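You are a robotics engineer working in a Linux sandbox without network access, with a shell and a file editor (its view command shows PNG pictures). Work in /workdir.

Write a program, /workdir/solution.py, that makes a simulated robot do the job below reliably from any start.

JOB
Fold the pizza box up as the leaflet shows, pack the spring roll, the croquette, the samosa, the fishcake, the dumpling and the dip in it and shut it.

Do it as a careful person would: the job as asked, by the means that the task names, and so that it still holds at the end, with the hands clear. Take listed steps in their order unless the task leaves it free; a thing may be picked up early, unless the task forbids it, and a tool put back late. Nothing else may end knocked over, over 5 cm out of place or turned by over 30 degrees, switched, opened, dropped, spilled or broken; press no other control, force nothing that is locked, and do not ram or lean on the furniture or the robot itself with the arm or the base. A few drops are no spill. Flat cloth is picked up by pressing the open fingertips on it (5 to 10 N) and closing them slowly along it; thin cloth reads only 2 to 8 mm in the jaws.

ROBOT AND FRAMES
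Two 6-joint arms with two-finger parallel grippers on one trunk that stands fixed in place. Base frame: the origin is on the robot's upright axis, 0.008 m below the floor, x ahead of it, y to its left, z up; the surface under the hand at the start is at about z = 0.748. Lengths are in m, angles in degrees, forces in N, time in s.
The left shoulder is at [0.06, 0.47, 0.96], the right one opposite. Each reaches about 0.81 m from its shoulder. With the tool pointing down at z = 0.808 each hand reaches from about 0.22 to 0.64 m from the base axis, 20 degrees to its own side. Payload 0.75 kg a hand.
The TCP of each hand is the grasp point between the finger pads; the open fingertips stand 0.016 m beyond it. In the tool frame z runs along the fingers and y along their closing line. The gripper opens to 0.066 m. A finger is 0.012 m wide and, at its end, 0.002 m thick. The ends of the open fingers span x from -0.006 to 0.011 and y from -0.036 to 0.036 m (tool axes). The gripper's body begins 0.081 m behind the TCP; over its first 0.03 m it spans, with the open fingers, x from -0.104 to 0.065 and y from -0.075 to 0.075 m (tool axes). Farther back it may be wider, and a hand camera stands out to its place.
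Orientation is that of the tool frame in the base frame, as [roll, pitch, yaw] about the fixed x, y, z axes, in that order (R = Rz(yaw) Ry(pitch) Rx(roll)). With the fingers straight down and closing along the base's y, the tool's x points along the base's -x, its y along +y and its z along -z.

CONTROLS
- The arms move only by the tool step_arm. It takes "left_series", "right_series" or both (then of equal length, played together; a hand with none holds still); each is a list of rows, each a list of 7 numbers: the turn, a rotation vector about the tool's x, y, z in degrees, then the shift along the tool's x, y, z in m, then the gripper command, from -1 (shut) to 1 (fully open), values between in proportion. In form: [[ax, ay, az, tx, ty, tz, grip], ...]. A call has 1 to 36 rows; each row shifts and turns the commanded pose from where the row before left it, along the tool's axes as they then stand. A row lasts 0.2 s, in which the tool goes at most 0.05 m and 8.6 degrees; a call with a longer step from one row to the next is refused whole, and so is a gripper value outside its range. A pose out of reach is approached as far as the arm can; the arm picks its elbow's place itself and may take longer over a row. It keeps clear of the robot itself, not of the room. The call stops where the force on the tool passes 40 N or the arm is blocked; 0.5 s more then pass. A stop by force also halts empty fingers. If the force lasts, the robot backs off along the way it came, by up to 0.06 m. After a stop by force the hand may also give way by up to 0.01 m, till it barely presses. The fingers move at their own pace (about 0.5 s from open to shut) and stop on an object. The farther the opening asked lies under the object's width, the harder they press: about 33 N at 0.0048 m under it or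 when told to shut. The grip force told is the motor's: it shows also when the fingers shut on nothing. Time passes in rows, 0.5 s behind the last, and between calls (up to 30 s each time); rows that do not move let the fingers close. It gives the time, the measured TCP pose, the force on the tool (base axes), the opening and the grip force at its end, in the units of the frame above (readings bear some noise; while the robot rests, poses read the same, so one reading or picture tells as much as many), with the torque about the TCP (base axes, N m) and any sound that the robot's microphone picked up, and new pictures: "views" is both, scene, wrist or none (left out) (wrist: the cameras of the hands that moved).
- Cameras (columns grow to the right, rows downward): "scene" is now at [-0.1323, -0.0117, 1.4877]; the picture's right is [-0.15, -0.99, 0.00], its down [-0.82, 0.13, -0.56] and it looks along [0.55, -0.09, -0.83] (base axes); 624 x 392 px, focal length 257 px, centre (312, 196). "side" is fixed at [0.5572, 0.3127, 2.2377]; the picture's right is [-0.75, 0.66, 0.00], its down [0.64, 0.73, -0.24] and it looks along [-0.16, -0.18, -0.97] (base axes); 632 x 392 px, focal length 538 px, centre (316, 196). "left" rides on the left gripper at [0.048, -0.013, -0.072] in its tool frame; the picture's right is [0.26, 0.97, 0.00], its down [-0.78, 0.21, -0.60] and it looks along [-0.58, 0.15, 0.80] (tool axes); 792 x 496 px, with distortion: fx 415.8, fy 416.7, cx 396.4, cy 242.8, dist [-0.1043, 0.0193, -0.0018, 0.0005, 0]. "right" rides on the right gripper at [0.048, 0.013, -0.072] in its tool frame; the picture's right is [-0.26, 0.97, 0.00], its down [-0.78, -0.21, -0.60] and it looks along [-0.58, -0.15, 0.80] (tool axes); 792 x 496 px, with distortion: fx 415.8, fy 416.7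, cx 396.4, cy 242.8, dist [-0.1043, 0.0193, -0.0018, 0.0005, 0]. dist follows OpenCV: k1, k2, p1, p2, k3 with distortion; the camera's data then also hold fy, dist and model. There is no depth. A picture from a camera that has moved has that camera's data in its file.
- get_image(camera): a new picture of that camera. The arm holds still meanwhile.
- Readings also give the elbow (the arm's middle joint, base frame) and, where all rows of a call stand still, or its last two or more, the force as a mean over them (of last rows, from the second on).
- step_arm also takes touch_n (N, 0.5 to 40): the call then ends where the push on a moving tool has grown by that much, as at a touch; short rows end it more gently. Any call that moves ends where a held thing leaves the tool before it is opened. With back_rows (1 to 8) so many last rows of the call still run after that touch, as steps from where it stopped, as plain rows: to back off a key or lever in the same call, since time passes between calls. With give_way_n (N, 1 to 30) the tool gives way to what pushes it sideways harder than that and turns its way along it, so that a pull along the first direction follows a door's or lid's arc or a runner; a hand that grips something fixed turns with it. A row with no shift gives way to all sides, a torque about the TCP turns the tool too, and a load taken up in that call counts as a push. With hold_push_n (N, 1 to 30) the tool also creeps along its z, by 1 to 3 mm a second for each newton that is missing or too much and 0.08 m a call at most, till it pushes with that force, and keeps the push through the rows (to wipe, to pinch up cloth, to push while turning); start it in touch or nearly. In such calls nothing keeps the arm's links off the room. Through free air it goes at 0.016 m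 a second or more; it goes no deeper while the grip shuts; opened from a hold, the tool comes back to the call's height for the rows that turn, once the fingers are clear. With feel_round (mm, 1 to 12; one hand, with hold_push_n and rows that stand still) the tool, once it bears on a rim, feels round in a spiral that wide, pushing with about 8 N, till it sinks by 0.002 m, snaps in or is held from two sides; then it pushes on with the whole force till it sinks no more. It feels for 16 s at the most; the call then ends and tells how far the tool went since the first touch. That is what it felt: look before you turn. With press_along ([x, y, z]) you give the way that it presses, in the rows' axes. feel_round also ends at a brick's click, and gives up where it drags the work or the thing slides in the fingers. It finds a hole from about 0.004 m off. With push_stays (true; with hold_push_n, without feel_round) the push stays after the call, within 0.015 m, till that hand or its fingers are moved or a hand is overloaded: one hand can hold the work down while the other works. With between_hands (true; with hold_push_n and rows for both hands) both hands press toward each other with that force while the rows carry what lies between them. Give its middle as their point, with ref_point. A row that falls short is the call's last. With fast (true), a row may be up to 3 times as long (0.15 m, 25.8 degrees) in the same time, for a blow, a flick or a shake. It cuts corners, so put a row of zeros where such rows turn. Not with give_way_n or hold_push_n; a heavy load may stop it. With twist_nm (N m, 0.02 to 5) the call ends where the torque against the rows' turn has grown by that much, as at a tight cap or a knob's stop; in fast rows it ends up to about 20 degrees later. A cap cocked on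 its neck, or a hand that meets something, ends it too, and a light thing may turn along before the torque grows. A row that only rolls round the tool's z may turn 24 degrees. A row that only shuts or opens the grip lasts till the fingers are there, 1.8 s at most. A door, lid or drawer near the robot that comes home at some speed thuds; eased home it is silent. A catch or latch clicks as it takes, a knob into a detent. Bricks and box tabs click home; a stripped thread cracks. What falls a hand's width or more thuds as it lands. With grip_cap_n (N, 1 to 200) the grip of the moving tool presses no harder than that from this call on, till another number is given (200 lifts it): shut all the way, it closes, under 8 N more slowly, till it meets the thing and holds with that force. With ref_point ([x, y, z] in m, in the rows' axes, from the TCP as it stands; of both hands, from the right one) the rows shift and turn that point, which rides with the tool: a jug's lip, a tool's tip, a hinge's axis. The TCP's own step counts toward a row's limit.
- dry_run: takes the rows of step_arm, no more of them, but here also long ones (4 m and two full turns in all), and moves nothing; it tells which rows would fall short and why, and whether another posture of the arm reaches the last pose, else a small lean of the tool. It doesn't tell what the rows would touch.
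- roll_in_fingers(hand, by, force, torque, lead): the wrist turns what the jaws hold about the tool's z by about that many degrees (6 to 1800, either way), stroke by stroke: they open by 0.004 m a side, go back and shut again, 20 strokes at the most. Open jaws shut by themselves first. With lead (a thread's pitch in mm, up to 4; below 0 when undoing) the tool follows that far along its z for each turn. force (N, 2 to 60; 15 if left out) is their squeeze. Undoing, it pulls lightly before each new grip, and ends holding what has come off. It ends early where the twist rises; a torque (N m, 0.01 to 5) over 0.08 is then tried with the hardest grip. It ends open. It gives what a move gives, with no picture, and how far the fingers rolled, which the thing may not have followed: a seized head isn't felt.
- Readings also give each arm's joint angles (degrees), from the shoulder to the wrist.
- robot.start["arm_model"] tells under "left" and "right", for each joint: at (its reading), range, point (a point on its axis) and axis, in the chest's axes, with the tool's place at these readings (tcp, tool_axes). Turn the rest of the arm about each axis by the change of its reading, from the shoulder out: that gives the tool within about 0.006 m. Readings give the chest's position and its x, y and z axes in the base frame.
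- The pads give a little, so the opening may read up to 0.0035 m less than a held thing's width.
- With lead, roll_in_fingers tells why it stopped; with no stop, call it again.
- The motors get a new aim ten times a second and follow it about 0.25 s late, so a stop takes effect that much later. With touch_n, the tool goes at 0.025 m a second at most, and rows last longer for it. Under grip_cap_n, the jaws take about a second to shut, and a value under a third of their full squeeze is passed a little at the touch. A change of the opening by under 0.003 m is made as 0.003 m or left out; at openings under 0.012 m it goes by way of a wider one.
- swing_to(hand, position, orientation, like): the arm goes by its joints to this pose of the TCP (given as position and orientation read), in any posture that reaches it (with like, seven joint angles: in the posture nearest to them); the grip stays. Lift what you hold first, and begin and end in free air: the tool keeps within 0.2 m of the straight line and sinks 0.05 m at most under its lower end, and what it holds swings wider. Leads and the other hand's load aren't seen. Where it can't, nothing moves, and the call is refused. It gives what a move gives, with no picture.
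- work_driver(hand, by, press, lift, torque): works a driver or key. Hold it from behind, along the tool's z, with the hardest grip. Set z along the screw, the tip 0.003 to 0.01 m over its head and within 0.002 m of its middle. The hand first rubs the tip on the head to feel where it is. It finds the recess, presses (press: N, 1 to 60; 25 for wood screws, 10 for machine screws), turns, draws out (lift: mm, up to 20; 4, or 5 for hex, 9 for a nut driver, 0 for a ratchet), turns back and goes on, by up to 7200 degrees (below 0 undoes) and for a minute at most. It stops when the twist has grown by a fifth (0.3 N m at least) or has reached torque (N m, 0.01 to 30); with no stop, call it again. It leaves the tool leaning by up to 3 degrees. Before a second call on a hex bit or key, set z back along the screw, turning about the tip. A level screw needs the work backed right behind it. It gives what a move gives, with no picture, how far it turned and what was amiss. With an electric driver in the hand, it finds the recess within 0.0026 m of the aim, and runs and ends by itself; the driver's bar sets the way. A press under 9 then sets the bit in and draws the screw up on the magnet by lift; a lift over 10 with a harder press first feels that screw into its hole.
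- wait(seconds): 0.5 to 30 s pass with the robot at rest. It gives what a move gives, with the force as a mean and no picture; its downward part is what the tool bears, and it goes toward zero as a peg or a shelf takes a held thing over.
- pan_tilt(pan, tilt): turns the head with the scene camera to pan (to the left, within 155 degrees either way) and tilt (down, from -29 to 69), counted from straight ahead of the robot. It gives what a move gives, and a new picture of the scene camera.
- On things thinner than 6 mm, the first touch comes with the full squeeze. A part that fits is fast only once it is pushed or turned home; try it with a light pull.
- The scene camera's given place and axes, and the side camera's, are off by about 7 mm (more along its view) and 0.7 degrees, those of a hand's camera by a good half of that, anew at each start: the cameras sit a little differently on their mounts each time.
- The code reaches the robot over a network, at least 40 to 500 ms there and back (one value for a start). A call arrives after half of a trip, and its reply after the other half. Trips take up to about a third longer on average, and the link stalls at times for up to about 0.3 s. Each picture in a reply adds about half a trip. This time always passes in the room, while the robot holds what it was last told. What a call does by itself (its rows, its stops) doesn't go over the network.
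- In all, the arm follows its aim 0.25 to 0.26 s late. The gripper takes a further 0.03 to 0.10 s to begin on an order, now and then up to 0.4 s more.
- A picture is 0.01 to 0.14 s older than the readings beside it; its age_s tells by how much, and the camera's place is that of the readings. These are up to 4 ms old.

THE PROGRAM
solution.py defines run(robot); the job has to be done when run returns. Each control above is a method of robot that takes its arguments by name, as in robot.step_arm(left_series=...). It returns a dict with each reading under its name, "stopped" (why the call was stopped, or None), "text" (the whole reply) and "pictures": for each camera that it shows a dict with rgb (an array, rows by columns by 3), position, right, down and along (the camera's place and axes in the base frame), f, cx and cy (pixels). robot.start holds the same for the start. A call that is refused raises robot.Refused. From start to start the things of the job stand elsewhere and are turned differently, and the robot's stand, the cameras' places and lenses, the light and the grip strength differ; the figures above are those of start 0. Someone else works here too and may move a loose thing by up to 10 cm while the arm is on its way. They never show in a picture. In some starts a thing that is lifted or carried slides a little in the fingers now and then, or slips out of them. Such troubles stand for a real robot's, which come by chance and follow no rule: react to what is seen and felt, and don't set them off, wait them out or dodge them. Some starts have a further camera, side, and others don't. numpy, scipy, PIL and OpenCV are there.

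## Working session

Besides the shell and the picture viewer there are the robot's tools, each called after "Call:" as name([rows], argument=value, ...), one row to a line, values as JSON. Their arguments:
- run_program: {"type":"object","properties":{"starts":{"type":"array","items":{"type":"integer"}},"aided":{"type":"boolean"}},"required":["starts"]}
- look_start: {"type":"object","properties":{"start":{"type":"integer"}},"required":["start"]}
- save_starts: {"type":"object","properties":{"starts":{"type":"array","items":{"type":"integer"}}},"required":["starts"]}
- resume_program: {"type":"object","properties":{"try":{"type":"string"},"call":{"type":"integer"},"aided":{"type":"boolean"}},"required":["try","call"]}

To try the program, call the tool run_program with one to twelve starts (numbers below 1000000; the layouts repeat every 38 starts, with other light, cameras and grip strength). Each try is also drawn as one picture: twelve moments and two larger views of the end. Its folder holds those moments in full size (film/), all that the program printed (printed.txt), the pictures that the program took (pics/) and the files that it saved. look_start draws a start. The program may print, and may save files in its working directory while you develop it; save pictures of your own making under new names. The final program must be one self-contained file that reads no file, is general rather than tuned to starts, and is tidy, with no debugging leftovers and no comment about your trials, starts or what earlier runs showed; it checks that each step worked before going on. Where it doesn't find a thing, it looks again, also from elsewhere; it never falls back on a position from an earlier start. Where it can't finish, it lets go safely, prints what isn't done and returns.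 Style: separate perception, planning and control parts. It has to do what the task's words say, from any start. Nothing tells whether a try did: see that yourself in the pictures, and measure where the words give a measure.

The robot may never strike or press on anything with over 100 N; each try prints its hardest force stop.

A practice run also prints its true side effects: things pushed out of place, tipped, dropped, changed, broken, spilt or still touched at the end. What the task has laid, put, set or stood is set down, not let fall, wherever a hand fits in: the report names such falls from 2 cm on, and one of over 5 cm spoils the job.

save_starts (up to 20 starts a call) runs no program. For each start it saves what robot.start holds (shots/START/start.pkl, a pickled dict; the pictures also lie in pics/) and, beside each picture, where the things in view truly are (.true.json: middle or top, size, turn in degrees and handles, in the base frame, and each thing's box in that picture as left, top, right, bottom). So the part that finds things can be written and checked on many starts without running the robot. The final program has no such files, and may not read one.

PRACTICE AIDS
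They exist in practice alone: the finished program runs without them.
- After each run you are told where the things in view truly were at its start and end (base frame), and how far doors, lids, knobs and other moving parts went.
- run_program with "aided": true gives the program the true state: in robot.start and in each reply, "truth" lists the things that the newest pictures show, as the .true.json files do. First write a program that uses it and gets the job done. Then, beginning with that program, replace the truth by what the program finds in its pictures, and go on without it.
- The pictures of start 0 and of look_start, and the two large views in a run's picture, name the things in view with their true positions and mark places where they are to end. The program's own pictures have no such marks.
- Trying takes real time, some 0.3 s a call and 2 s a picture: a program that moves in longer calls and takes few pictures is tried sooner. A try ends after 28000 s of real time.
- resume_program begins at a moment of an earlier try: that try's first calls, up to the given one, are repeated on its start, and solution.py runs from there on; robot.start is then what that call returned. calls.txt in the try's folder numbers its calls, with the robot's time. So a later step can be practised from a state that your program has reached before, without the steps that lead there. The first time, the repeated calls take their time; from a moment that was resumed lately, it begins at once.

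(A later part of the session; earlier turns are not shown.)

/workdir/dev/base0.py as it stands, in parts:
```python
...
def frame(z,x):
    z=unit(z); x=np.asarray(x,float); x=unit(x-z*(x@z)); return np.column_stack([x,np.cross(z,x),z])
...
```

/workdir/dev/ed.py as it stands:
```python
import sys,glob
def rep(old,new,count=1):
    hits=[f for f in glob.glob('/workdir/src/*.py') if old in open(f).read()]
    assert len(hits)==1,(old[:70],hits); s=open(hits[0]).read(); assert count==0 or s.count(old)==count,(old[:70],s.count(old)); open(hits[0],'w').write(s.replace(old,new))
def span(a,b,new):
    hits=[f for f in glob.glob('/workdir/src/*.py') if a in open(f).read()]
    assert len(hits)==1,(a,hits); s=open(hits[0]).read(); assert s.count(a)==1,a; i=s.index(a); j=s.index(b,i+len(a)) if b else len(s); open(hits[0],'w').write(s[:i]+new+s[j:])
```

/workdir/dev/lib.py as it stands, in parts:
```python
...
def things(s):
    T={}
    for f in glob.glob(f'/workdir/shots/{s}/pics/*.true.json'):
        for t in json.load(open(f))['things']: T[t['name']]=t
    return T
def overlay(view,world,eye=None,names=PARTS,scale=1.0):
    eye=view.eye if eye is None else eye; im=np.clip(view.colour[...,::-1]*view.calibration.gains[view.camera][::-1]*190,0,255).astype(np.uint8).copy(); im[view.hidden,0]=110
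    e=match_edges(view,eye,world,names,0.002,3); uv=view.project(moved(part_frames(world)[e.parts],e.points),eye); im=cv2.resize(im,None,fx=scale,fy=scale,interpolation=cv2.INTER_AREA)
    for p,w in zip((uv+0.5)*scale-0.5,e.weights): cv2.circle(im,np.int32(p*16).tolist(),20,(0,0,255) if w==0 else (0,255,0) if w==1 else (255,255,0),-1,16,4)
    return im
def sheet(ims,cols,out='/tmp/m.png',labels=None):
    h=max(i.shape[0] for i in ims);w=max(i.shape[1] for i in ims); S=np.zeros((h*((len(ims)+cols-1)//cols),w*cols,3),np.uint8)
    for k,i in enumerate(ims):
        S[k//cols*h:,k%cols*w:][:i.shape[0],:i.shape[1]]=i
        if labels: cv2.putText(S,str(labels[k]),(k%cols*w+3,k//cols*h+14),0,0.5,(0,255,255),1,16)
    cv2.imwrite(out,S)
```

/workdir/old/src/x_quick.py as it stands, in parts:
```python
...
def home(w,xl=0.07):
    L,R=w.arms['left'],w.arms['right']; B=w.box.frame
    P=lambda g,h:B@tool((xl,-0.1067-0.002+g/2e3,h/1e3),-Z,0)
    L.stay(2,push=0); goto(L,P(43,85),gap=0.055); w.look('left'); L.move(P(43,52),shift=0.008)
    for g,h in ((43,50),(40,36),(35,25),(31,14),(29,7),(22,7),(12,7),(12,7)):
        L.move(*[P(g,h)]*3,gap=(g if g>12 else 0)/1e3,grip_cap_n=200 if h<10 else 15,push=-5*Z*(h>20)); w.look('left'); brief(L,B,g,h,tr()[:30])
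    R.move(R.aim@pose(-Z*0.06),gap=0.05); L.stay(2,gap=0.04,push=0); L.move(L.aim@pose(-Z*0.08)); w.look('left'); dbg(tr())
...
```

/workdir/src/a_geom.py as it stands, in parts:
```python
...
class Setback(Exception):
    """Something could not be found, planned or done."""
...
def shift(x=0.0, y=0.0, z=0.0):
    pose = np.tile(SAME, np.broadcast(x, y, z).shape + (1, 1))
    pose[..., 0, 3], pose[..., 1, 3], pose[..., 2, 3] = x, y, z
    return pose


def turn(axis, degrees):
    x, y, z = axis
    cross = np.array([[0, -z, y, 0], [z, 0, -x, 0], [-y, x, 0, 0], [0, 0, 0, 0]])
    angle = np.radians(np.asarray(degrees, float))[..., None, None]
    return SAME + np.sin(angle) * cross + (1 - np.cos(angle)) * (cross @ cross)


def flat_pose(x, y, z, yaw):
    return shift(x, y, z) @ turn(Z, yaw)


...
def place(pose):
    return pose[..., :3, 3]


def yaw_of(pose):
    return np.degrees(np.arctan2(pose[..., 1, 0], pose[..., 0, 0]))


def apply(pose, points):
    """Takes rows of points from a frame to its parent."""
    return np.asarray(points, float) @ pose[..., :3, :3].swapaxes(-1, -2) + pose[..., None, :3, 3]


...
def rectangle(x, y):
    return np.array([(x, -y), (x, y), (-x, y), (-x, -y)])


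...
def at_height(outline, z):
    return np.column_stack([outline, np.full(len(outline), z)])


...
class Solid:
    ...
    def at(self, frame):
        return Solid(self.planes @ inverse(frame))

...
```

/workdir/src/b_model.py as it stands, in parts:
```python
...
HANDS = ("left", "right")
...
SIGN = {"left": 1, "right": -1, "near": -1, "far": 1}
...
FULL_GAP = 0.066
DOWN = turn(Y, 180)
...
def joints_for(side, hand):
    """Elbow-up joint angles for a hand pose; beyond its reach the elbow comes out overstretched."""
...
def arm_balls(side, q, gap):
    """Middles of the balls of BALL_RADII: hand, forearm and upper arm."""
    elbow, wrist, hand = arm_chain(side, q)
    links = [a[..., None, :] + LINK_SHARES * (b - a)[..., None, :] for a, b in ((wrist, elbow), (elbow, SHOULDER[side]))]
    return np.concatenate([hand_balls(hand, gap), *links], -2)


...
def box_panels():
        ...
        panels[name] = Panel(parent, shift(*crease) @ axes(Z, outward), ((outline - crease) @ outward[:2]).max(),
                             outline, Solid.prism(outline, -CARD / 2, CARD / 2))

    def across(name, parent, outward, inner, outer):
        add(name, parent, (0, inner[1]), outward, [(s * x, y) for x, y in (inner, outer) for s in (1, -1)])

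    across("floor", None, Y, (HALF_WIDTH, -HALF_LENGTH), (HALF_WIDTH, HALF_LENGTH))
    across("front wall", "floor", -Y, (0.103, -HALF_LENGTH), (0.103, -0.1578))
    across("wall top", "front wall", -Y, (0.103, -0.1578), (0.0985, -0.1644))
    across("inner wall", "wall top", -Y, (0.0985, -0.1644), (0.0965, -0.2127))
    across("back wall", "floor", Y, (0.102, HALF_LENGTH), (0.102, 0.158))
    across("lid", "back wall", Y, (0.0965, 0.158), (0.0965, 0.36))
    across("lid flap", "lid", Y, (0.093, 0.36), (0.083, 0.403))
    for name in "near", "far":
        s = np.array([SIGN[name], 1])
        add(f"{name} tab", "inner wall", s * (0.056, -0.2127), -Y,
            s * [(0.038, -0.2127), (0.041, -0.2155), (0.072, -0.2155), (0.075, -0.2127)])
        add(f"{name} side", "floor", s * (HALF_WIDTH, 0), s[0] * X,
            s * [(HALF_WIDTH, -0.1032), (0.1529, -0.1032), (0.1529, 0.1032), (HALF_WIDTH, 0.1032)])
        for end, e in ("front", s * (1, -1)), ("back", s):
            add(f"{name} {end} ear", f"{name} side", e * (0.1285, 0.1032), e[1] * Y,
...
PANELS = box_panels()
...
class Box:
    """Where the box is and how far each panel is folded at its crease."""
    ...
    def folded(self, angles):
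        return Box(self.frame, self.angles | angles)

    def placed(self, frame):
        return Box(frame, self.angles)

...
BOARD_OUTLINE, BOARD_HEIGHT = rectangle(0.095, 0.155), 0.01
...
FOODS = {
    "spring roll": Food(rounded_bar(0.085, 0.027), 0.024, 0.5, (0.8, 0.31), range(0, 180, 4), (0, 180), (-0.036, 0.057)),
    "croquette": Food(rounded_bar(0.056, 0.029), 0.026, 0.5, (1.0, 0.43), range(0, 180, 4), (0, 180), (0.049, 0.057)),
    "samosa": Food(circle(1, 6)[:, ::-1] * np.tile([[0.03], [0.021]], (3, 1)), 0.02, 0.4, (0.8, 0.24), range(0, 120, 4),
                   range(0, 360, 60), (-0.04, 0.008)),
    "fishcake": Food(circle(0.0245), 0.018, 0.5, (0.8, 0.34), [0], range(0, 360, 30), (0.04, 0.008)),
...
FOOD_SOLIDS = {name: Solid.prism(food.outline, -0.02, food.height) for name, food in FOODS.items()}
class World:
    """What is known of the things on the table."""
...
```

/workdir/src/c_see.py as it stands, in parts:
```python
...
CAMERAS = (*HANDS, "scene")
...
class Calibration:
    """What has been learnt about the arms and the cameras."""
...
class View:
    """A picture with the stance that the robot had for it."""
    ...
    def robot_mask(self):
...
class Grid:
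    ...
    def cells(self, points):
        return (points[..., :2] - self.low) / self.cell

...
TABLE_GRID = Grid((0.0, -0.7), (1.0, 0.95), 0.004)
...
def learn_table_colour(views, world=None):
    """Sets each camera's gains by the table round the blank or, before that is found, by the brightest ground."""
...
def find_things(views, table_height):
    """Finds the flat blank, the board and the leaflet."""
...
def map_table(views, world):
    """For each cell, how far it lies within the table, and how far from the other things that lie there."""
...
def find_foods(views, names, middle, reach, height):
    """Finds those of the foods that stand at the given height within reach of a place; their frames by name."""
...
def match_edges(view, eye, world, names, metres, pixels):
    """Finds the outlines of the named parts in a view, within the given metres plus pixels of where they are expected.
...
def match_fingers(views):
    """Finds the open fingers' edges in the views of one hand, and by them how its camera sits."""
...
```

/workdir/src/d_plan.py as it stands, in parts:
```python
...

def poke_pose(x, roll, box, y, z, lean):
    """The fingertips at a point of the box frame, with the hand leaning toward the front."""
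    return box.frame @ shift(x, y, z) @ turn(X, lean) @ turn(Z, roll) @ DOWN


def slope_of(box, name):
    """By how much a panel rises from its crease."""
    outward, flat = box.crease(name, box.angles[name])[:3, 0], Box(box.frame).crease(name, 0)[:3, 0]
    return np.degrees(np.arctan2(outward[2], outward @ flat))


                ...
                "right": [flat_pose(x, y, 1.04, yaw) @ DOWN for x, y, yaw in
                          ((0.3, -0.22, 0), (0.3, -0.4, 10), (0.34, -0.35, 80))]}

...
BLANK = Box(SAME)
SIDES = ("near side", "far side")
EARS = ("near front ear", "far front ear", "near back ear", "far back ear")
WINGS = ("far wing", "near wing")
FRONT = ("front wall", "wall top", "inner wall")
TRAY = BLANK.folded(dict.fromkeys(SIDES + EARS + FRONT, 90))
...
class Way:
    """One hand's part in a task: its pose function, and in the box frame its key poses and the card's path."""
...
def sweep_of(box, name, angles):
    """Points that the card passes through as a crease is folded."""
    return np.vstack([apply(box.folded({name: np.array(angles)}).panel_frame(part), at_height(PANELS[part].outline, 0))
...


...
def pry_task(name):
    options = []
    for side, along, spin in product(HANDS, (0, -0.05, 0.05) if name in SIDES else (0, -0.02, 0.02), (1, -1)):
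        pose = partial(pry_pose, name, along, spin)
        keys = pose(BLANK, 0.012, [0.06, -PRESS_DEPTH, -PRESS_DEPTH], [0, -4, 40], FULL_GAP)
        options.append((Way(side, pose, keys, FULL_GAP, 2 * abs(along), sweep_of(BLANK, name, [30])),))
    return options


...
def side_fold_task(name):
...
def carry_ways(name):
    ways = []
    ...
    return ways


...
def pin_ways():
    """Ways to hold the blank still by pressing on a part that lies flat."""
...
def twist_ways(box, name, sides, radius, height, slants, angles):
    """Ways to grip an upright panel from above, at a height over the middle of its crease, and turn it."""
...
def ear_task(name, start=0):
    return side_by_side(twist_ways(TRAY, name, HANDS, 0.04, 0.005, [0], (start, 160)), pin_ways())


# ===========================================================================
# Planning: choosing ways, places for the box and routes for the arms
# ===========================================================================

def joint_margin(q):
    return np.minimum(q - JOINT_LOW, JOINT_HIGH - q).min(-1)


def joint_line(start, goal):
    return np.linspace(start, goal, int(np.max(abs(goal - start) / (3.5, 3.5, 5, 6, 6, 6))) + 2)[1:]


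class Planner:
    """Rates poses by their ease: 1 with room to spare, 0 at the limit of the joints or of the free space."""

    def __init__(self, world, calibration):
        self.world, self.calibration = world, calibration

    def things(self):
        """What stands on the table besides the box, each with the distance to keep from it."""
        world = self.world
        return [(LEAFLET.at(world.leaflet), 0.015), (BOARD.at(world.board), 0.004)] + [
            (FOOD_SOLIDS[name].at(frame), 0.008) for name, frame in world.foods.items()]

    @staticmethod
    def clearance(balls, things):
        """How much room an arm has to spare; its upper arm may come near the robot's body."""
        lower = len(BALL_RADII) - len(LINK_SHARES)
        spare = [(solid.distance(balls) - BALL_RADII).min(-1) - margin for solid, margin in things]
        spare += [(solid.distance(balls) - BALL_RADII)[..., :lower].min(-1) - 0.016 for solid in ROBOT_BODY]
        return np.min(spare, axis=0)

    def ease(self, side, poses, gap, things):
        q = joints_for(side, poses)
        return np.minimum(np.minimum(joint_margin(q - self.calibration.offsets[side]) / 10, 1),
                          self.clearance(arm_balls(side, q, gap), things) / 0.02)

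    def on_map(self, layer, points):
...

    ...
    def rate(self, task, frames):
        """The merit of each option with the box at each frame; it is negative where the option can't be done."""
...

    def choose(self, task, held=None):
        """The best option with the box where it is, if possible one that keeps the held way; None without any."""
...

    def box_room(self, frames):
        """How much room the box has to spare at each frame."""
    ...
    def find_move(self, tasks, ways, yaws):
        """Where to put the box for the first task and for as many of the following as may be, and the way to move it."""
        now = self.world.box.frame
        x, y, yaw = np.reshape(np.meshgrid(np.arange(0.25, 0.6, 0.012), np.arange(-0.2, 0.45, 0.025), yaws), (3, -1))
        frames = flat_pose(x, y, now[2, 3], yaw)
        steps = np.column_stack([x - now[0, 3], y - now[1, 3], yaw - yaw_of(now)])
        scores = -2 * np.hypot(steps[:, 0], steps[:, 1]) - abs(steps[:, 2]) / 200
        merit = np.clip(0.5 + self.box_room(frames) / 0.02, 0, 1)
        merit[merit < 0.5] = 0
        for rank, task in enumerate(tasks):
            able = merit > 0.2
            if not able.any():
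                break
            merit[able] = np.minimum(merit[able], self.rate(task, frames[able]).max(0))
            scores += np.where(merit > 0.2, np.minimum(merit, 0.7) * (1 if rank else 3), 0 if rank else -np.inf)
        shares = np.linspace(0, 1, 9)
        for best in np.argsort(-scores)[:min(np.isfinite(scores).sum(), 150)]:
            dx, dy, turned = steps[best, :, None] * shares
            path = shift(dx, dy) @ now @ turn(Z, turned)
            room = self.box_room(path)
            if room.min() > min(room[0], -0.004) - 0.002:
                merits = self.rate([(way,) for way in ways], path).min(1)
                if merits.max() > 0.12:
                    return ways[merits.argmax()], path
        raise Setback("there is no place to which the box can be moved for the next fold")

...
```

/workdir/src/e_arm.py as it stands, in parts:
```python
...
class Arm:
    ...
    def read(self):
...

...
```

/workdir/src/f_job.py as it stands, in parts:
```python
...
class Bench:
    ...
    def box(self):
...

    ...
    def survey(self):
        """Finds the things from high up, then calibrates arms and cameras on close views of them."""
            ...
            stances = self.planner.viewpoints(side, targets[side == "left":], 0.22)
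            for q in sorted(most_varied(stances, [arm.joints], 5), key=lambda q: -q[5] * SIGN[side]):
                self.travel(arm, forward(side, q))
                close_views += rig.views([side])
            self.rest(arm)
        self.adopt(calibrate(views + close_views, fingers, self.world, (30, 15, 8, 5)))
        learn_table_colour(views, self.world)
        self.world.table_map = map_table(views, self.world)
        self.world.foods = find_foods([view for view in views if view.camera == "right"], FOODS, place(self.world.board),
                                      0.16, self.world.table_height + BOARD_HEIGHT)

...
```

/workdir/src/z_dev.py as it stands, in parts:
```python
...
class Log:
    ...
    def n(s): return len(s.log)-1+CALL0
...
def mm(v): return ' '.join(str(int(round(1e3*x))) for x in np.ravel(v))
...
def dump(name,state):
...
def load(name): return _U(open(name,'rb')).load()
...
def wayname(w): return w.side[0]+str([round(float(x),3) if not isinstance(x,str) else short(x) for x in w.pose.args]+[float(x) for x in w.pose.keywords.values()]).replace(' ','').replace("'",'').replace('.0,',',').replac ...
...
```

```bash
cd /workdir && cat >> dev/lib.py <<'E'
exec(compile(open('/workdir/src/z_dev.py').read(),'/workdir/src/z_dev.py','exec'))
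def rundir(n): return sorted(glob.glob(f'/workdir/runs/{n}*'))[0] if '_' not in str(n) else '/workdir/runs/%s_start%s'%tuple(n.split('_'))
def revive(d,l,cal):
    v=View.__new__(View); v.camera=l['camera']; v.calibration=cal; v.picture=l['picture']|{'rgb':cv2.imread(d+'/'+l['picture']['file'])[...,::-1]}; v.joints=l['joints']; v.gaps=l['gaps']; v.hidden=v.robot_mask()
    colour=cv2.GaussianBlur(v.picture["rgb"].astype(np.float32),(0,0),1.0)+3; v.colour=colour/np.percentile(colour[...,0][~v.hidden],80); return v
E
cat > /tmp/t.py <<'E'
exec(open('/workdir/dev/lib.py').read())
d=rundir('057_6'); cal,w,_=load(d+'/looks.pkl'); V=[revive(d,l,cal) for l in load(d+'/survey.pkl')]
ims=[overlay(v,w,scale=0.4) for v in V]; ims.append(np.uint8(np.dstack([w.table_map[0]>0,w.table_map[1]>0,w.table_map[0]>0])[::-1,::-1][::2,::2]*200)); sheet(ims,5)
E
python3 /tmp/t.py
```

```text
(no output)
```

View /tmp/m.png

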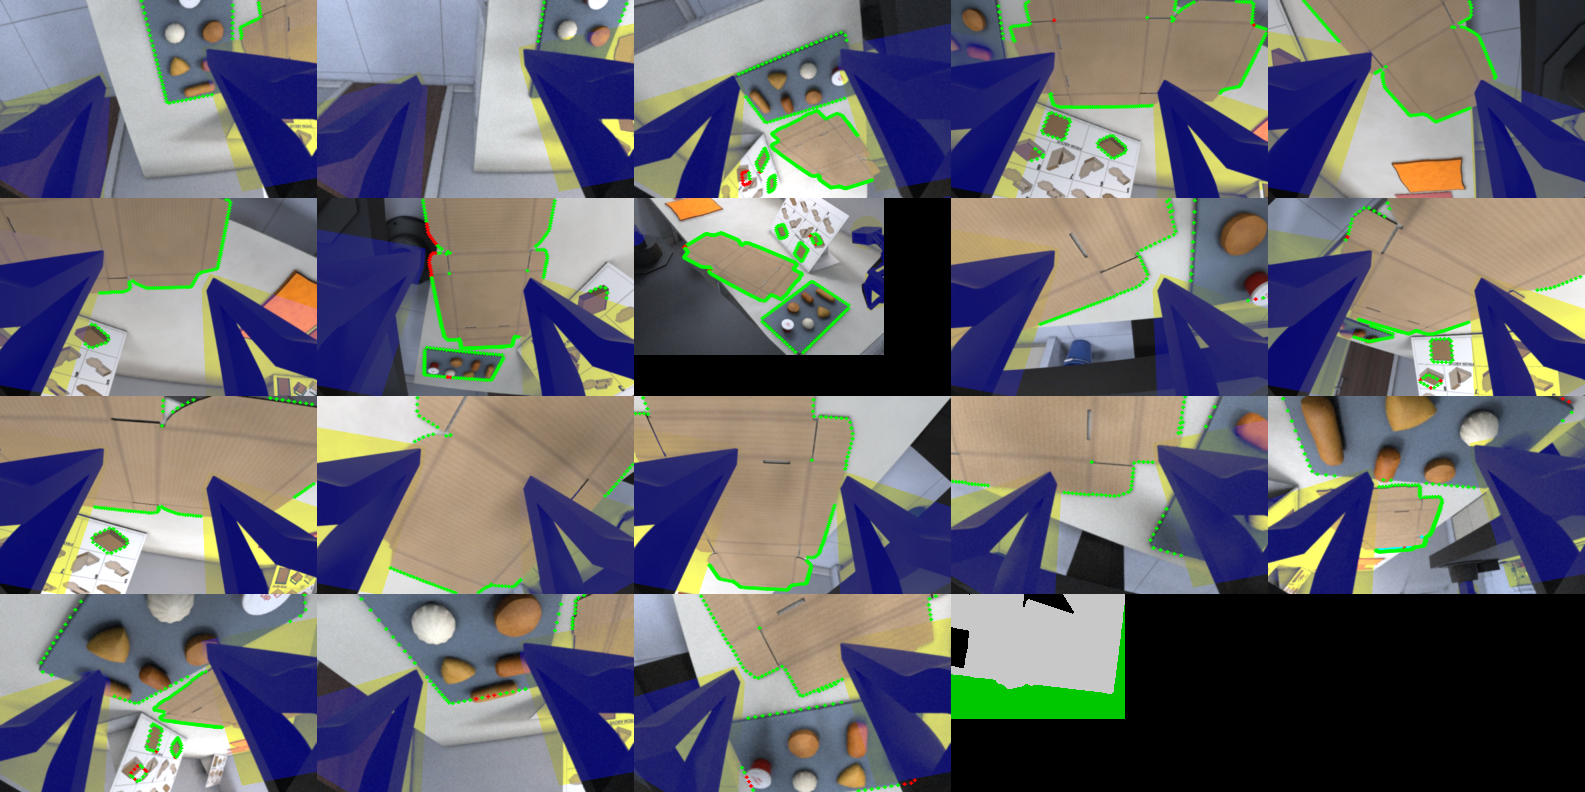

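```bash
cd /workdir && python3 - <<'E'
import sys; sys.path.insert(0,'/workdir/dev')
from ed import *
rep("((0.3, -0.22, 0), (0.3, -0.4, 10), (0.34, -0.35, 80))","((0.26, -0.16, 0), (0.29, -0.35, 40), (0.39, -0.36, 90))")
rep('''find_foods([view for view in views if view.camera == "right"], FOODS''','''find_foods([view for view in views if view.camera != "left"], FOODS''')
E
cat > dev/worlds.py <<'E'
exec(open('/workdir/dev/lib.py').read())
from multiprocessing import Pool
def one(s):
    r=pickle.load(open(f'/workdir/shots/{s}/start.pkl','rb')); cal=Calibration(); V=[View(r,c,cal) for c in CAMERAS]; F={v.camera:match_fingers([v]) for v in V[:2]}; V=[View(r,c,cal) for c in CAMERAS]; T=things(s); b=T['pizza box']; c=T['chopping board']; z=b['centre'][2]-0.0015
    w=World(Box(flat_pose(*b['centre'],b['yaw'])),flat_pose(*c['centre'][:2],z,c['yaw']),None)
    c2=Calibration(); v2=View(r|{'pictures':{'scene':r['pictures']['side']}},'scene',c2); learn_table_colour([v2]+[View(r,c,c2) for c in HANDS],w); learn_table_colour(V,w); best=[]
    for VV in ([v2],[V[2]],V+[v2]):
        try: w.leaflet=find_things(VV,z).leaflet
        except Setback: continue
        best.append((np.concatenate([match_edges(v,v.eye,w,['leaflet'],0.012,1).weights for v in (V[2],v2)]).mean(),w.leaflet))
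    sc,w.leaflet=max(best,key=lambda p:p[0]); w.table_map=map_table(V+[v2],w); foods={n:flat_pose(*T[n]['centre'][:2],z+0.01,T[n]['yaw']) for n in FOODS if n in T}
    print(s,mm(place(w.leaflet)[:2]),round(yaw_of(w.leaflet)-b['yaw']),round(sc,1),len(foods),end=' | ',flush=True)
    return w.box.frame,w.board,w.leaflet,w.table_map,foods
if __name__=='__main__':
    cv2.setNumThreads(1); R=Pool(2).map(one,range(38),1); pickle.dump(R,open('/workdir/dev/worlds.pkl','wb'))
E
cat >> dev/lib.py <<'E'
def offline_world(s):
    f,b,l,m,foods=pickle.load(open('/workdir/dev/worlds.pkl','rb'))[s]; w=World(Box(f),b,l); w.table_map=m; w.foods=foods; return w
def plan_pic(w,boxes,k=0.75):
    im=np.uint8(np.dstack([w.table_map[0]>0,w.table_map[1]>0,w.table_map[0]>0])*200).copy(); P=lambda F,o:[np.int32(TABLE_GRID.cells(apply(F,at_height(o,0)))[:,::-1])]
    im[:45]//=2; cv2.fillPoly(im,P(w.board,BOARD_OUTLINE),(150,80,30)); cv2.fillPoly(im,P(w.leaflet,rectangle(.0965,.21)+(.0965,0)),(0,200,255))
    for n,F in w.foods.items(): cv2.fillPoly(im,P(F,FOODS[n].outline),(255,255,255))
    for b,c in zip(boxes,[(0,0,0),(0,0,255),(255,0,0),(255,0,255),(0,120,0),(0,120,120)]*3):
        for n,F in zip(PANELS,b.frames): cv2.polylines(im,P(F,PANELS[n].outline),True,c)
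    return cv2.resize(im[::-1,::-1][30:,40:340],None,fx=k,fy=k,interpolation=cv2.INTER_AREA)
E
OMP_NUM_THREADS=1 python3 dev/worlds.py; cat > /tmp/t.py <<'E'
exec(open('/workdir/dev/lib.py').read())
W=[offline_world(s) for s in range(38)]; sheet([plan_pic(w,[w.box],0.62) for w in W],8,labels=range(38))
E
python3 /tmp/t.py
```

```text
1 540 244 -16 0.9 6 | 0 496 224 -53 0.7 6 | 2 684 188 11 1.0 6 | 3 656 224 0 1.0 6 | 5 600 268 17 0.8 6 | 4 648 100 -11 1.0 6 | 6 664 204 -30 1.0 6 | 7 592 244 3 1.0 6 | 8 704 60 18 1.0 6 | 11 636 88 8 1.0 6 | 10 512 228 -6 0.9 6 | 12 660 240 13 0.9 6 | 13 588 312 -7 1.0 6 | 14 612 268 -7 1.0 6 | 15 724 36 -19 1.0 6 | 17 620 192 10 1.0 6 | 18 596 208 7 0.9 6 | 20 576 348 11 1.0 6 | 24 656 220 1 1.0 6 | 25 528 132 7 1.0 6 | 26 656 156 20 0.9 6 | 27 536 240 -14 0.8 6 | 28 676 168 10 1.0 6 | 29 680 144 11 1.0 6 | 30 572 252 0 1.0 6 | 33 600 152 -13 0.9 6 | 34 580 120 -8 0.9 6 | 36 648 48 -2 1.0 6 | 35 628 148 2 1.0 6 | 37 628 364 5 1.0 6 | multiprocessing.pool.RemoteTraceback: 
"""
Traceback (most recent call last):
  File "/workdir/dev/worlds.py", line 11, in one
    sc,w.leaflet=max(best,key=lambda p:p[0]); w.table_map=map_table(V+[v2],w); foods={n:flat_pose(*T[n]['centre'][:2],z+0.01,T[n]['yaw']) for n in FOODS if n in T}
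                 ~~~^^^^^^^^^^^^^^^^^^^^^^^^
ValueError: max() iterable argument is empty
"""

The above exception was the direct cause of the following exception:

Traceback (most recent call last):
  File "/workdir/dev/worlds.py", line 15, in <module>
    cv2.setNumThreads(1); R=Pool(2).map(one,range(38),1); pickle.dump(R,open('/workdir/dev/worlds.pkl','wb'))
                            ~~~~~~~~~~~^^^^^^^^^^^^^^^^^
ValueError: max() iterable argument is empty
Traceback (most recent call last):
  File "/tmp/t.py", line 2, in <module>
    W=[offline_world(s) for s in range(38)]; sheet([plan_pic(w,[w.box],0.62) for w in W],8,labels=range(38))
       ~~~~~~~~~~~~~^^^
  File "<string>", line 26, in offline_world
ValueError: not enough values to unpack (expected 5, got 4)
```

View /tmp/m.png

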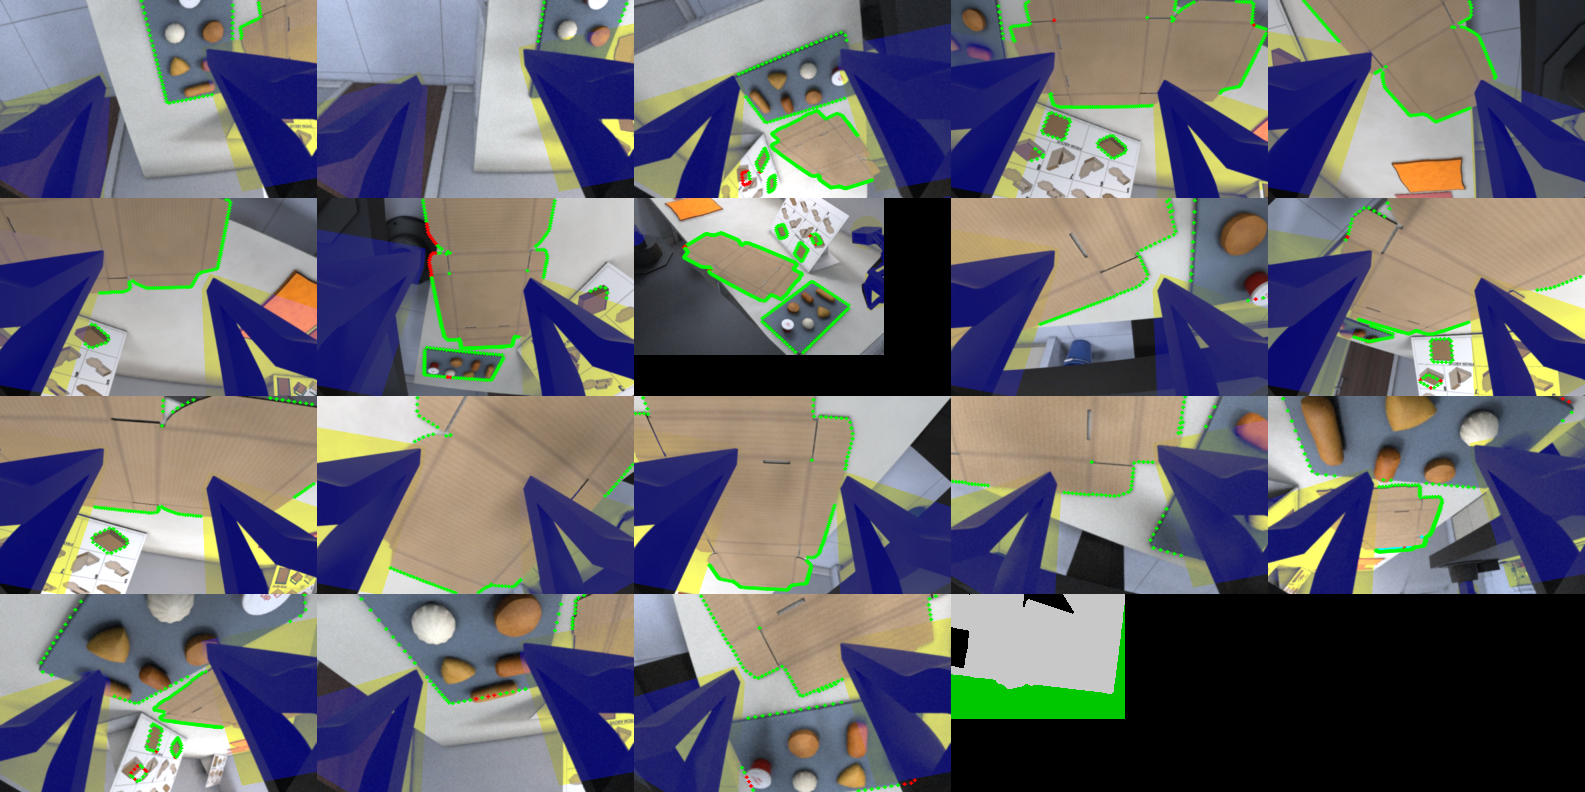

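```bash
cd /workdir && rm /tmp/m.png; python3 - <<'E'
s=open('dev/worlds.py').read()
s=s.replace("def one(s):","src=open('/workdir/src/c_see.py').read(); exec(src[src.index('def find_things'):src.index('def map_table')].replace('0.33','-9'))\ndef one(s):")
s=s.replace("([v2],[V[2]],V+[v2])","([v2],[V[2]],V+[v2],V[:2])").replace("for v in (V[2],v2)]).mean()","for v in (V[0],V[2],v2)]).sum()").replace("    print(s,mm","    if s in(0,9,16,19,21,22,23,31,32): print(s,mm")
open('dev/worlds.py','w').write(s)
E
OMP_NUM_THREADS=1 python3 dev/worlds.py && python3 /tmp/t.py
```

```text
0 532 180 -25 106.0 6 | 9 552 132 -24 78.0 6 | multiprocessing.pool.RemoteTraceback: 
"""
Traceback (most recent call last):
  File "/workdir/dev/worlds.py", line 5, in one
    r=pickle.load(open(f'/workdir/shots/{s}/start.pkl','rb')); cal=Calibration(); V=[View(r,c,cal) for c in CAMERAS]; F={v.camera:match_fingers([v]) for v in V[:2]}; V=[View(r,c,cal) for c in CAMERAS]; T=things(s); b=T['pizza box']; c=T['chopping board']; z=b['centre'][2]-0.0015
                                                                                                                                                                                                                                           ~^^^^^^^^^^^^^^^^^^
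KeyError: 'chopping board'
"""

The above exception was the direct cause of the following exception:

Traceback (most recent call last):
  File "/workdir/dev/worlds.py", line 16, in <module>
    cv2.setNumThreads(1); R=Pool(2).map(one,range(38),1); pickle.dump(R,open('/workdir/dev/worlds.pkl','wb'))
                            ~~~~~~~~~~~^^^^^^^^^^^^^^^^^
KeyError: 'chopping board'
```

View /tmp/m.png

```text
The path /tmp/m.png does not exist. Please provide a valid path.
```

```bash
cd /workdir && python3 - <<'E'
s=open('dev/worlds.py').read()
s=s.replace("c=T['chopping board']","c=T.get('chopping board')").replace("    w=World(Box(","    if c is None: learn_table_colour(V); B=find_things(V,z).board; c=dict(centre=place(B),yaw=yaw_of(B))\n    w=World(Box(")
open('dev/worlds.py','w').write(s)
E
OMP_NUM_THREADS=1 python3 dev/worlds.py 2>&1 | tail -3 | cut -c1-400 && python3 /tmp/t.py
```

```text
0 532 180 -25 106.0 6 | 9 552 132 -24 78.0 6 | 16 556 136 -9 123.0 6 | 19 612 180 7 112.0 6 | 21 612 228 18 110.0 6 | 22 680 220 2 127.0 6 | 23 696 196 21 136.0 6 | 31 632 96 -14 129.0 6 | 32 604 96 -6 111.0 6 | 
```

View /tmp/m.png

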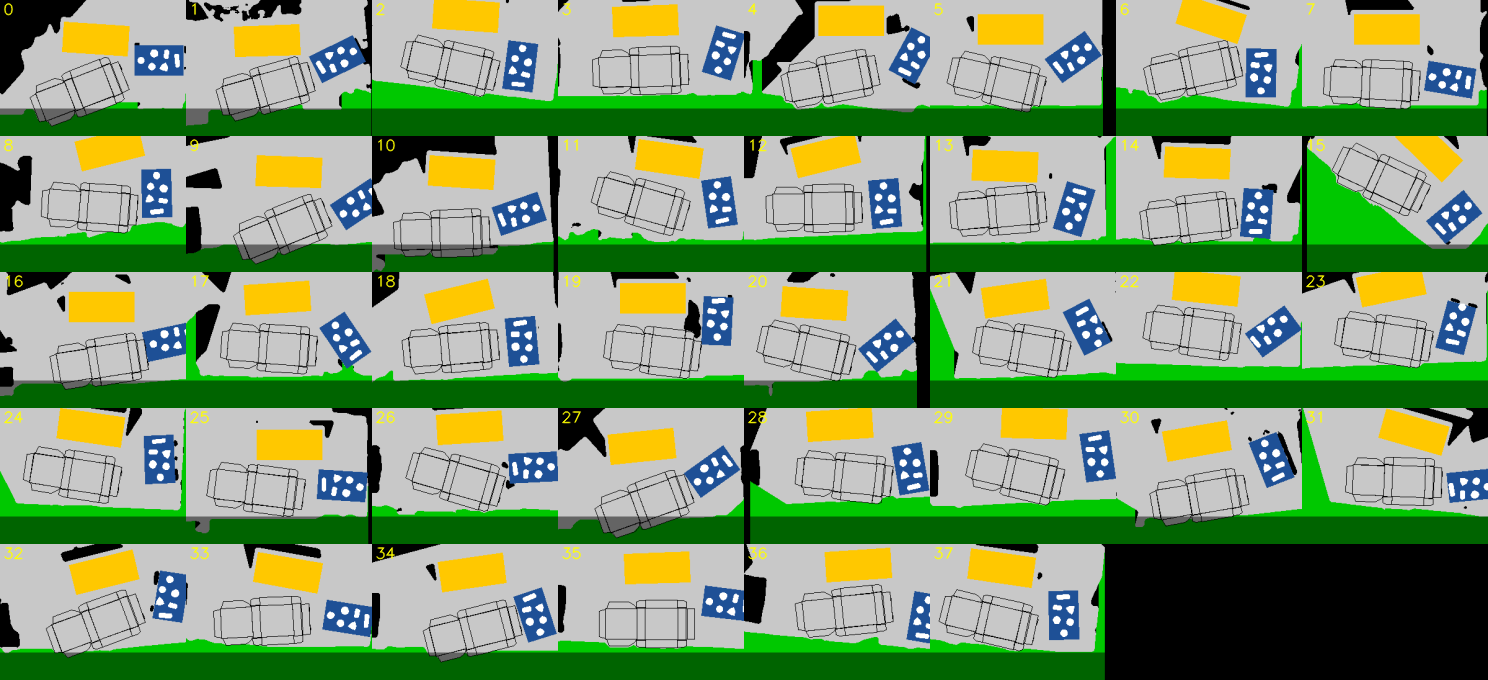

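```bash
cd /workdir && python3 - <<'E'
import sys; sys.path.insert(0,'/workdir/dev')
from ed import *
span("def poke_pose","def slope_of",'''def poke_pose(x, roll, box, y, z, lean, offset=0.0):
    """The hand leans toward the front about a point of the box frame; the jaws' middle lies the offset behind it."""
    return box.frame @ shift(x, y, z) @ turn(X, lean) @ shift(y=offset) @ turn(Z, roll) @ DOWN


''')
rep('''(0, -0.05, 0.05) if name in SIDES else (0, -0.02, 0.02), (1, -1)):''','''[0] if name in FRONT else (0, -0.05, 0.05), (1, -1)):''')
rep('''(start, 160)), pin_ways())
''','''(start, 160)), pin_ways())


def poke_ways(side, xs, rolls, keys, gap):
    poses = [partial(poke_pose, x, roll) for x, roll in product(xs, rolls)]
    return [Way(side, pose, [pose(BLANK, *key) for key in keys], gap, 3 * abs(pose.args[0] - xs[0])) for pose in poses]


@cache
def slide_ways():
    keys = [(0.07, 0.07, 0), (0.07, -0.008, 0)]
    return [way for side in HANDS for way in poke_ways(side, (0, -0.04, 0.04), (0, 180), keys, FULL_GAP)]


@cache
def front_task():
    """The right hand rolls the front over while the left one pins the floor; then the left one pinches it home."""
    wedges = poke_ways("right", [-0.065], [0], [(-0.228, 0.04, 40), (-0.228, 0.003, 40), (-0.071, 0.053, 40, -0.025)], 0.0)
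    pins = poke_ways("left", [0], (90, 270), [(0.04, z, 0) for z in (0.07, 0, -0.01)], FULL_GAP)
    return list(product(wedges, pins, [option[0] for option in seat_task()]))


@cache
def seat_task():
    pinches = poke_ways("left", [0.07], [0], [(-0.09, 0.085, 0), (-0.103, 0.006, 0)], 0.055)
    return list(product(pinches, poke_ways("right", [-0.065], [0], [(-0.102, z, 40) for z in (0.08, 0.035)], 0.0)))


@cache
def tray_ways():
    """Ways for the right hand to hold the tray down by a side while the lid is worked on."""
    ways = []
    for name, pitch, spin in product(SIDES, (35, 25, 45), (1, -1)):
        s = SIGN[name.split()[0]]
        pose = partial(grip_pose, name, -0.05 * s, -pitch * s, spin)
        keys = [*pose(BLANK, 90, 0.03, [0.08, 0]), pose(BLANK, 90, 0.015)]
        ways.append(Way("right", pose, keys, 0.04, abs(pitch - 35) / 100))
    return ways


def lid_at(box, wall, lid):
    return box.folded({"back wall": wall, "lid": lid})


def flap_task(states, sweep):
    """Options to lead the lid by its flap through states of back wall, lid and flap angles."""
    wall, lid, flap = np.transpose([states[0], *states, states[-1]])
    works = []
    for along, pitch, spin in product((0, -0.04, 0.04), (0, -15, 15), (1, -1)):
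        pose = partial(grip_pose, "lid flap", along, pitch, spin, radius=0.025)
        keys = pose(lid_at(TRAY, wall, lid), flap, back=np.r_[0.045, np.zeros(len(states)), 0.045])
        works.append(Way("left", pose, keys, 0.04, 2 * abs(along) + abs(pitch) / 150, sweep))
    return list(product(works, tray_ways()))


LID_LIFT = [(0, 0, 55), (20, 0, 55), (75, 0, 0), (88, 5, 0), (40, 62, 10), (42, 35, 15)]


@cache
def lid_lift_task():
    return flap_task(LID_LIFT, sweep_of(TRAY, "back wall", [6, 12, 25, 50, 90]))


@cache
def wing_task(name, wall=42, lid=35):
    return list(product(twist_ways(lid_at(TRAY, wall, lid), name, ["left"], 0.034, 0.055, (15, 10, 5, 0, -10), (0, 160)),
                        tray_ways()))


@cache
def flap_fold_task(wall=42, lid=35, flap=20):
    return flap_task([(wall, lid, flap), (3, 25, 90), (3, 25, 142), (25, 30, 88)], ())


@cache
def closing_task():
    """The left hand pushes the lid over from behind while the right one stops the box and tucks the flap in."""
    pushes = [(0.35, 0.1, -60), (0.11, 0.19, -60), (0.29, 0.16, -60), (0.29, 0.03, -48), (0.17, 0.013, -48),
              (0.11, 0.036, -66, -0.033), (0.11, 0.036, -22, -0.033)]
    stops = [(-0.125, 0.1, 50), (-0.122, 0.042, 50), (-0.075, 0.05, 50)]
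    return list(product(poke_ways("left", [0], (0, 180), pushes, 0.0), poke_ways("right", [0], (0, 180), stops, 0.0)))
''')
E
cat > dev/sim.py <<'E'
exec(open('/workdir/dev/lib.py').read())
from multiprocessing import Pool
def one(s):
    w=offline_world(s); P=Planner(w,Calibration()); t0=time.time(); boxes=[w.box]; out=f'{s}: '
    m=lambda t:P.rate(t,w.box.frame[None]).max(); order=sorted(SIDES,key=lambda n:-min(m(pry_task(n)),m(side_fold_task(n))))
    A=[x for n in order for x in((n[0].upper(),pry_task(n),{n:45}),('o',side_fold_task(n),{n:85}))]+[('e',ear_task(n),{n:90}) for n in EARS]
    A+=[('I',pry_task('inner wall'),{'wall top':20}),('R',front_task(),dict.fromkeys(FRONT,90)),('P',pry_task('lid flap'),{'lid flap':45}),('L',lid_lift_task(),{'back wall':42,'lid':35,'lid flap':20})]+[('w',wing_task(n),{n:90}) for n in WINGS]+[('f',flap_fold_task(),{'back wall':8,'lid':37,'lid flap':85}),('C',closing_task(),{})]
    for i,(n,t,after) in enumerate(A):
        if n=='C': w.foods={}
        if P.choose(t) is None:
            ways=[x for k in SIDES if w.box.angles[k]>70 for x in carry_ways(k)]
            try: way,path=P.find_move([a[1] for a in A[i:]],ways or slide_ways(),range(-48,49,8) if ways else [yaw_of(w.box.frame)])
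            except Setback: out+=f'<{n}FAIL>'; w.box=w.box.folded(after); continue
            w.box=w.box.placed(path[-1]); out+=' %s%s,%d] '%('[' if ways else 'SLIDE[',mm(place(path[-1])[:2]/10).replace(' ',','),round(yaw_of(path[-1]))); boxes.append(w.box)
        o=P.choose(t); out+=n+('' if o[0].side=='left' or n=='R' else "'")+str(min(9,int(m(t)*10))); w.box=w.box.folded(after)
    return out+' %ds'%(time.time()-t0),plan_pic(w,boxes,0.62)
if __name__=='__main__':
    S=[int(a) for a in sys.argv[1:]] or range(38); R=Pool(2).map(one,S,1); print('\n'.join(r[0] for r in R)); sheet([r[1] for r in R],8,labels=S)
E
OMP_NUM_THREADS=1 timeout 560 python3 dev/sim.py 2>&1 | tail -40
```

```text
0: F9o9<NFAIL> [38,20,8] o3 [36,20,0] e5e7e7e9I9R4P9L4w4w4f4C9 3s
1: F4o7<NFAIL> [37,20,16] o2 [36,20,0] e5e9e7e4I7R4P9L4w3w4f4C9 3s
2: N3o7F1 [39,25,-8] o9e6e9e9e9I9R4P9 [39,22,0] L7w7w7f7C7 4s
3: F7o7N4o6e7 [39,22,0] e7e9e9I8R9P9L7w7w7f7C6 2s
4: F9o9 [42,10,32] N9o8e'7 [37,20,24] e7 [42,15,24] e9e9 [33,20,16] I6R9 [38,10,8] P9L7w9w9f9C9 4s
5: F9o8 [43,32,-8] N6o8e7e7e7 [36,27,0] e9I9R6P9 [32,17,-8] L7w7w7f7C6 3s
6: N9o9F9o9 [41,30,-16] e7e6e7e7I9 [41,25,-8] R5P9 [42,20,0] L9w8w7f9C6 5s
7: F9o9 [43,25,0] N9o9 [37,32,-8] e3e6e6e6I9 [33,27,0] R4P9 [42,17,8] L9w9w9f9C6 5s
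8: N6o6 [36,17,0] F9o9e7e4e7e9I3R9P9L2w2w2f2C9 1s
9: F9o9 [41,12,8] N3o6e'6 [37,20,0] e8e9e9I7R9P9L2w2w2f2C9 2s
10: F8 SLIDE[31,25,2] o7<NFAIL> [39,27,0] o4 [36,25,0] e2e4e4e4 [37,27,-8] I9R2P9 [39,20,8] L9w9w9f9C5 4s
11: N9o6 [41,22,-8] F8o9e9e7e9e9I9R6P9L5w4w5f5C9 1s
12: F9o9N4o7 [41,35,-8] e7e7e7e7I9 [33,30,0] R4P9 [39,22,0] L7w7w7f7C7 5s
13:  SLIDE[41,27,5] N2o4 [37,27,-8] F9o9e3e3e9e9I9R2P9 [39,22,0] L7w7w7f7C6 3s
14: F9o9 [42,25,8] N8o7 [41,32,-16] e4e2e4e4I9<RFAIL>P9 [39,22,0] L7w7w7f7C6 5s
15: <NFAIL><oFAIL> [50,20,32] F7o9 [51,22,-48] e9e4e9 [49,22,-16] e6I2<RFAIL> [44,10,-16] P9L9w2w9f9C9 5s
16: F9o7 [41,25,-16] N5o8e9e6e9 [38,22,0] e9I9R7P9L2w2w2f2C8 2s
17: F9o9 [43,17,0] N9o9e4 [37,20,0] e8e9e9I7R9P9L2w2w2f2C9 2s
18: F4o5 [42,35,-8] N5o7e6e6e6 [36,22,0] e9I9R5P9L3w3w3f3C9 2s
19: F6o6 [42,22,-8] N7o7e9e3e9e9I9R7P9L5w4w5f5C7 1s
20: F9o9 [42,30,8] N8o7<eFAIL> [38,30,-8] e9e9e9I5<RFAIL>P9 [41,20,0] L9w7w7f9C8 4s
21: F6o2 [41,12,16] N8o6e'6 [36,17,0] e4e7e9I3R9P9L2w2w2f2C9 2s
22: N9o6 [41,22,-8] F8o9e6e7e9e9I9R6P9L5w4w5f5C9 2s
23: N5o6 [39,22,0] F9o9e9e7e9e9I9R9P9L7w7w7f7C6 2s
24: N9o9F5o7e9 [39,22,0] e8e9e9I9R9P9L7w7w7f7C7 3s
25: F1o6 [41,37,-40] N7o9 [38,27,-8] e7e9e9e4I9R3P9 [39,20,0] L8w7w7f8C9 4s
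26: N5o9F3o5e7 [39,22,0] e8e9e9I9R9P9L7w7w7f7C7 2s
27: F9o7 [39,20,16] N3o4 [36,27,0] e6e9e4e4I9R7P9 [38,20,8] L7w7w8f9C7 3s
28: N1o3 [39,22,0] F9o9e9e8e9e9I9R9P9L7w7w7f7C7 2s
29: N9o5 [39,22,0] F9o9e9e8e9e9I9R9P9L7w7w7f7C7 2s
30: F9o9 [41,10,32] N9o8e'9 [38,22,8] e9e9e9I6R9P9L7w7w6f8C1 2s
31: F1o1 [43,25,-8] N9o9e9e6e9e9I9R5P9 [42,20,-8] L7w7w7f7C9 7s
32: F5o9N2 [41,22,-16] o7e9e6e9 [38,22,8] e9I6R9P9L6w7w6f7C1 3s
33: F9o9 [43,25,-8] N9o9e6e6e9e9I9R5P9 [42,20,0] L9w8w7f9C7 4s
34: F9o9 [42,25,8] N8o7e9e5e9e9I6R2P9 [38,20,8] L7w9w8f9C7 3s
35: F9o9 [42,22,-8] N8o7e9e3e9e9I9R7P9L6w5w6f6C8 2s
36: N6o3 [39,22,0] F9o9e9e7e9e9I8R9P9L7w7w7f7C5 2s
37: F9o9 [43,30,-8] N8o8 [39,30,-16] e2e2e6e6I9<RFAIL>P9 [39,22,0] L7w7w7f7C5 5s
```

```bash
cd /workdir && python3 - <<'E'
import sys; sys.path.insert(0,'/workdir/dev')
from ed import *
rep('''[0] if name in FRONT else (0, -0.05, 0.05), (1, -1)):''','''[0] if name in FRONT else (0, -0.04, 0.04, -0.07, 0.07), (1, -1)):''')
rep("(FOOD_SOLIDS[name].at(frame), 0.008)","(FOOD_SOLIDS[name].at(frame), 0.002)")
span("        shares = np.linspace(0, 1, 9)",'        raise Setback("there is no place','''        even = np.linspace(0, 1, 11)
        early, late = np.minimum(2 * even, 1), np.maximum(2 * even - 1, 0)
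        timings = [(even, even, even), *product((late, early), (early, late), (even, early, late))]
        for best, timing in product(np.argsort(-scores)[:min(np.isfinite(scores).sum(), 100)], timings):
            dx, dy, turned = steps[best, :, None] * timing
            path = shift(dx, dy) @ now @ turn(Z, turned)
            room = self.box_room(path)
            if room.min() > min(room[0], -0.002) - 0.002:
                merits = self.rate([(way,) for way in ways], path).min(1)
                if merits.max() > 0.12:
                    return ways[merits.argmax()], path
''')
rep('''    wedges = poke_ways("right", [-0.065], [0], [(-0.228, 0.04, 40), (-0.228, 0.003, 40), (-0.071, 0.053, 40, -0.025)], 0.0)
''','''    wedges = poke_ways("right", [-0.065], [0], [(-0.22, 0.05, 28), (-0.22, 0.005, 28), (-0.071, 0.053, 40, -0.025)], 0.0)
''')
E
OMP_NUM_THREADS=1 timeout 560 python3 dev/sim.py 0 1 10 13 14 15 20 25 27 31 37 2>&1 | tail -40
cat > /tmp/t.py <<'E'
exec(open('/workdir/dev/lib.py').read())
w=offline_world(15); cal,w2,_=load(rundir('057_15')+'/looks.pkl'); P=Planner(w2,Calibration()); w=w2
for t in (pry_task('near side'),side_fold_task('near side'),[(x,) for x in slide_ways()]):
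  for (way,) in t[:4]:
    p=w.box.frame@way.keys; print(wayname(way),joint_margin(joints_for(way.side,p)).round(),mm(P.clearance(arm_balls(way.side,joints_for(way.side,p),way.gap),P.things())),'|',mm(P.on_map(0,place(p))))
print(P.box_room(w.box.frame@shift(np.arange(0,.09,.01))))
E
python3 /tmp/t.py
```

```text
0: F9o9<NFAIL> [38,20,8] o3 [36,20,0] e5e7e7e9I9R4P9L4w4w4f4C9 3s
1: F6o7<NFAIL> [37,20,16] o2 [36,20,0] e5e9e7e4I7R4P9L4w3w4f4C9 5s
10: F8 SLIDE[31,25,2] o7<NFAIL> [38,27,-8] o2e3e9e9e4I8R5P9 [39,20,8] L9w9w9f9C5 3s
13:  SLIDE[41,27,5] N2o4 [36,25,0] F9o9e4e7e7e9I7R3P9 [39,22,0] L7w7w7f7C6 3s
14: F9o9 [42,25,-8] N6o6e2e8e8e8I9R6P9 [39,22,0] L7w7w7f7C6 3s
15: <NFAIL><oFAIL> [54,20,40] F7o8 [53,25,-48] e6e6e6 [49,22,-16] e6I2 [47,20,-32] R5 [48,12,-8] P8L9w7w8f9C9 5s
20: F9o9 [42,30,8] N8o7<eFAIL> [38,30,-8] e9e9e9I5 [37,27,0] R5P9 [41,20,0] L9w7w7f9C8 5s
25: F2o6 [42,35,-24] N4o8e3e4e4 [38,25,0] e8I9R2P9L2w2w2f2C2 2s
27: F9o7 [39,20,16] N5o4 [36,27,0] e6e9e4e4I9R7P9 [38,20,8] L7w7w8f9C7 3s
31: F4o1N1o2e'9 [39,22,0] e7e9e9I8R9P8L7w7w7f7C6 3s
37: F9o9 [43,30,-8] N8o8 [37,27,-8] e3e3e8e8I4R3P9 [39,20,0] L8w8w7f8C9 4s
l[ns,0,1] [37. 26. -7.] 128 122 114 | 45 45 52
l[ns,0,-1] [37. 26. -7.] 128 122 113 | 45 45 52
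l[ns,-0.04,1] [37. 26. -6.] 129 123 117 | 37 37 44
l[ns,-0.04,-1] [37. 26. -6.] 129 123 117 | 37 37 44
l[ns,0,0,1] [ 38.  30.  18.  14. -64.] 130 118 120 128 50 | 51 51 57 74 88
l[ns,0,0,-1] [ 37.  30.  18.  14. -64.] 130 118 120 128 49 | 51 51 57 74 88
l[ns,0,-20,1] [ 36.  28.  25.  13. -59.] 125 125 123 127 66 | 51 51 57 74 88
l[ns,0,-20,-1] [ 36.  28.  24.  13. -60.] 126 124 125 127 65 | 51 51 57 74 88
l[0,0] [13.  6.] 127 137 | 156 156
l[0,180] [-3. -3.] 135 135 | 156 156
l[-0.04,0] [23. 15.] 140 136 | 116 116
l[-0.04,180] [-3. -3.] 137 141 | 116 116
[ 0.026  0.017  0.009 -0.    -0.009 -0.013 -0.013 -0.013 -0.013]
```

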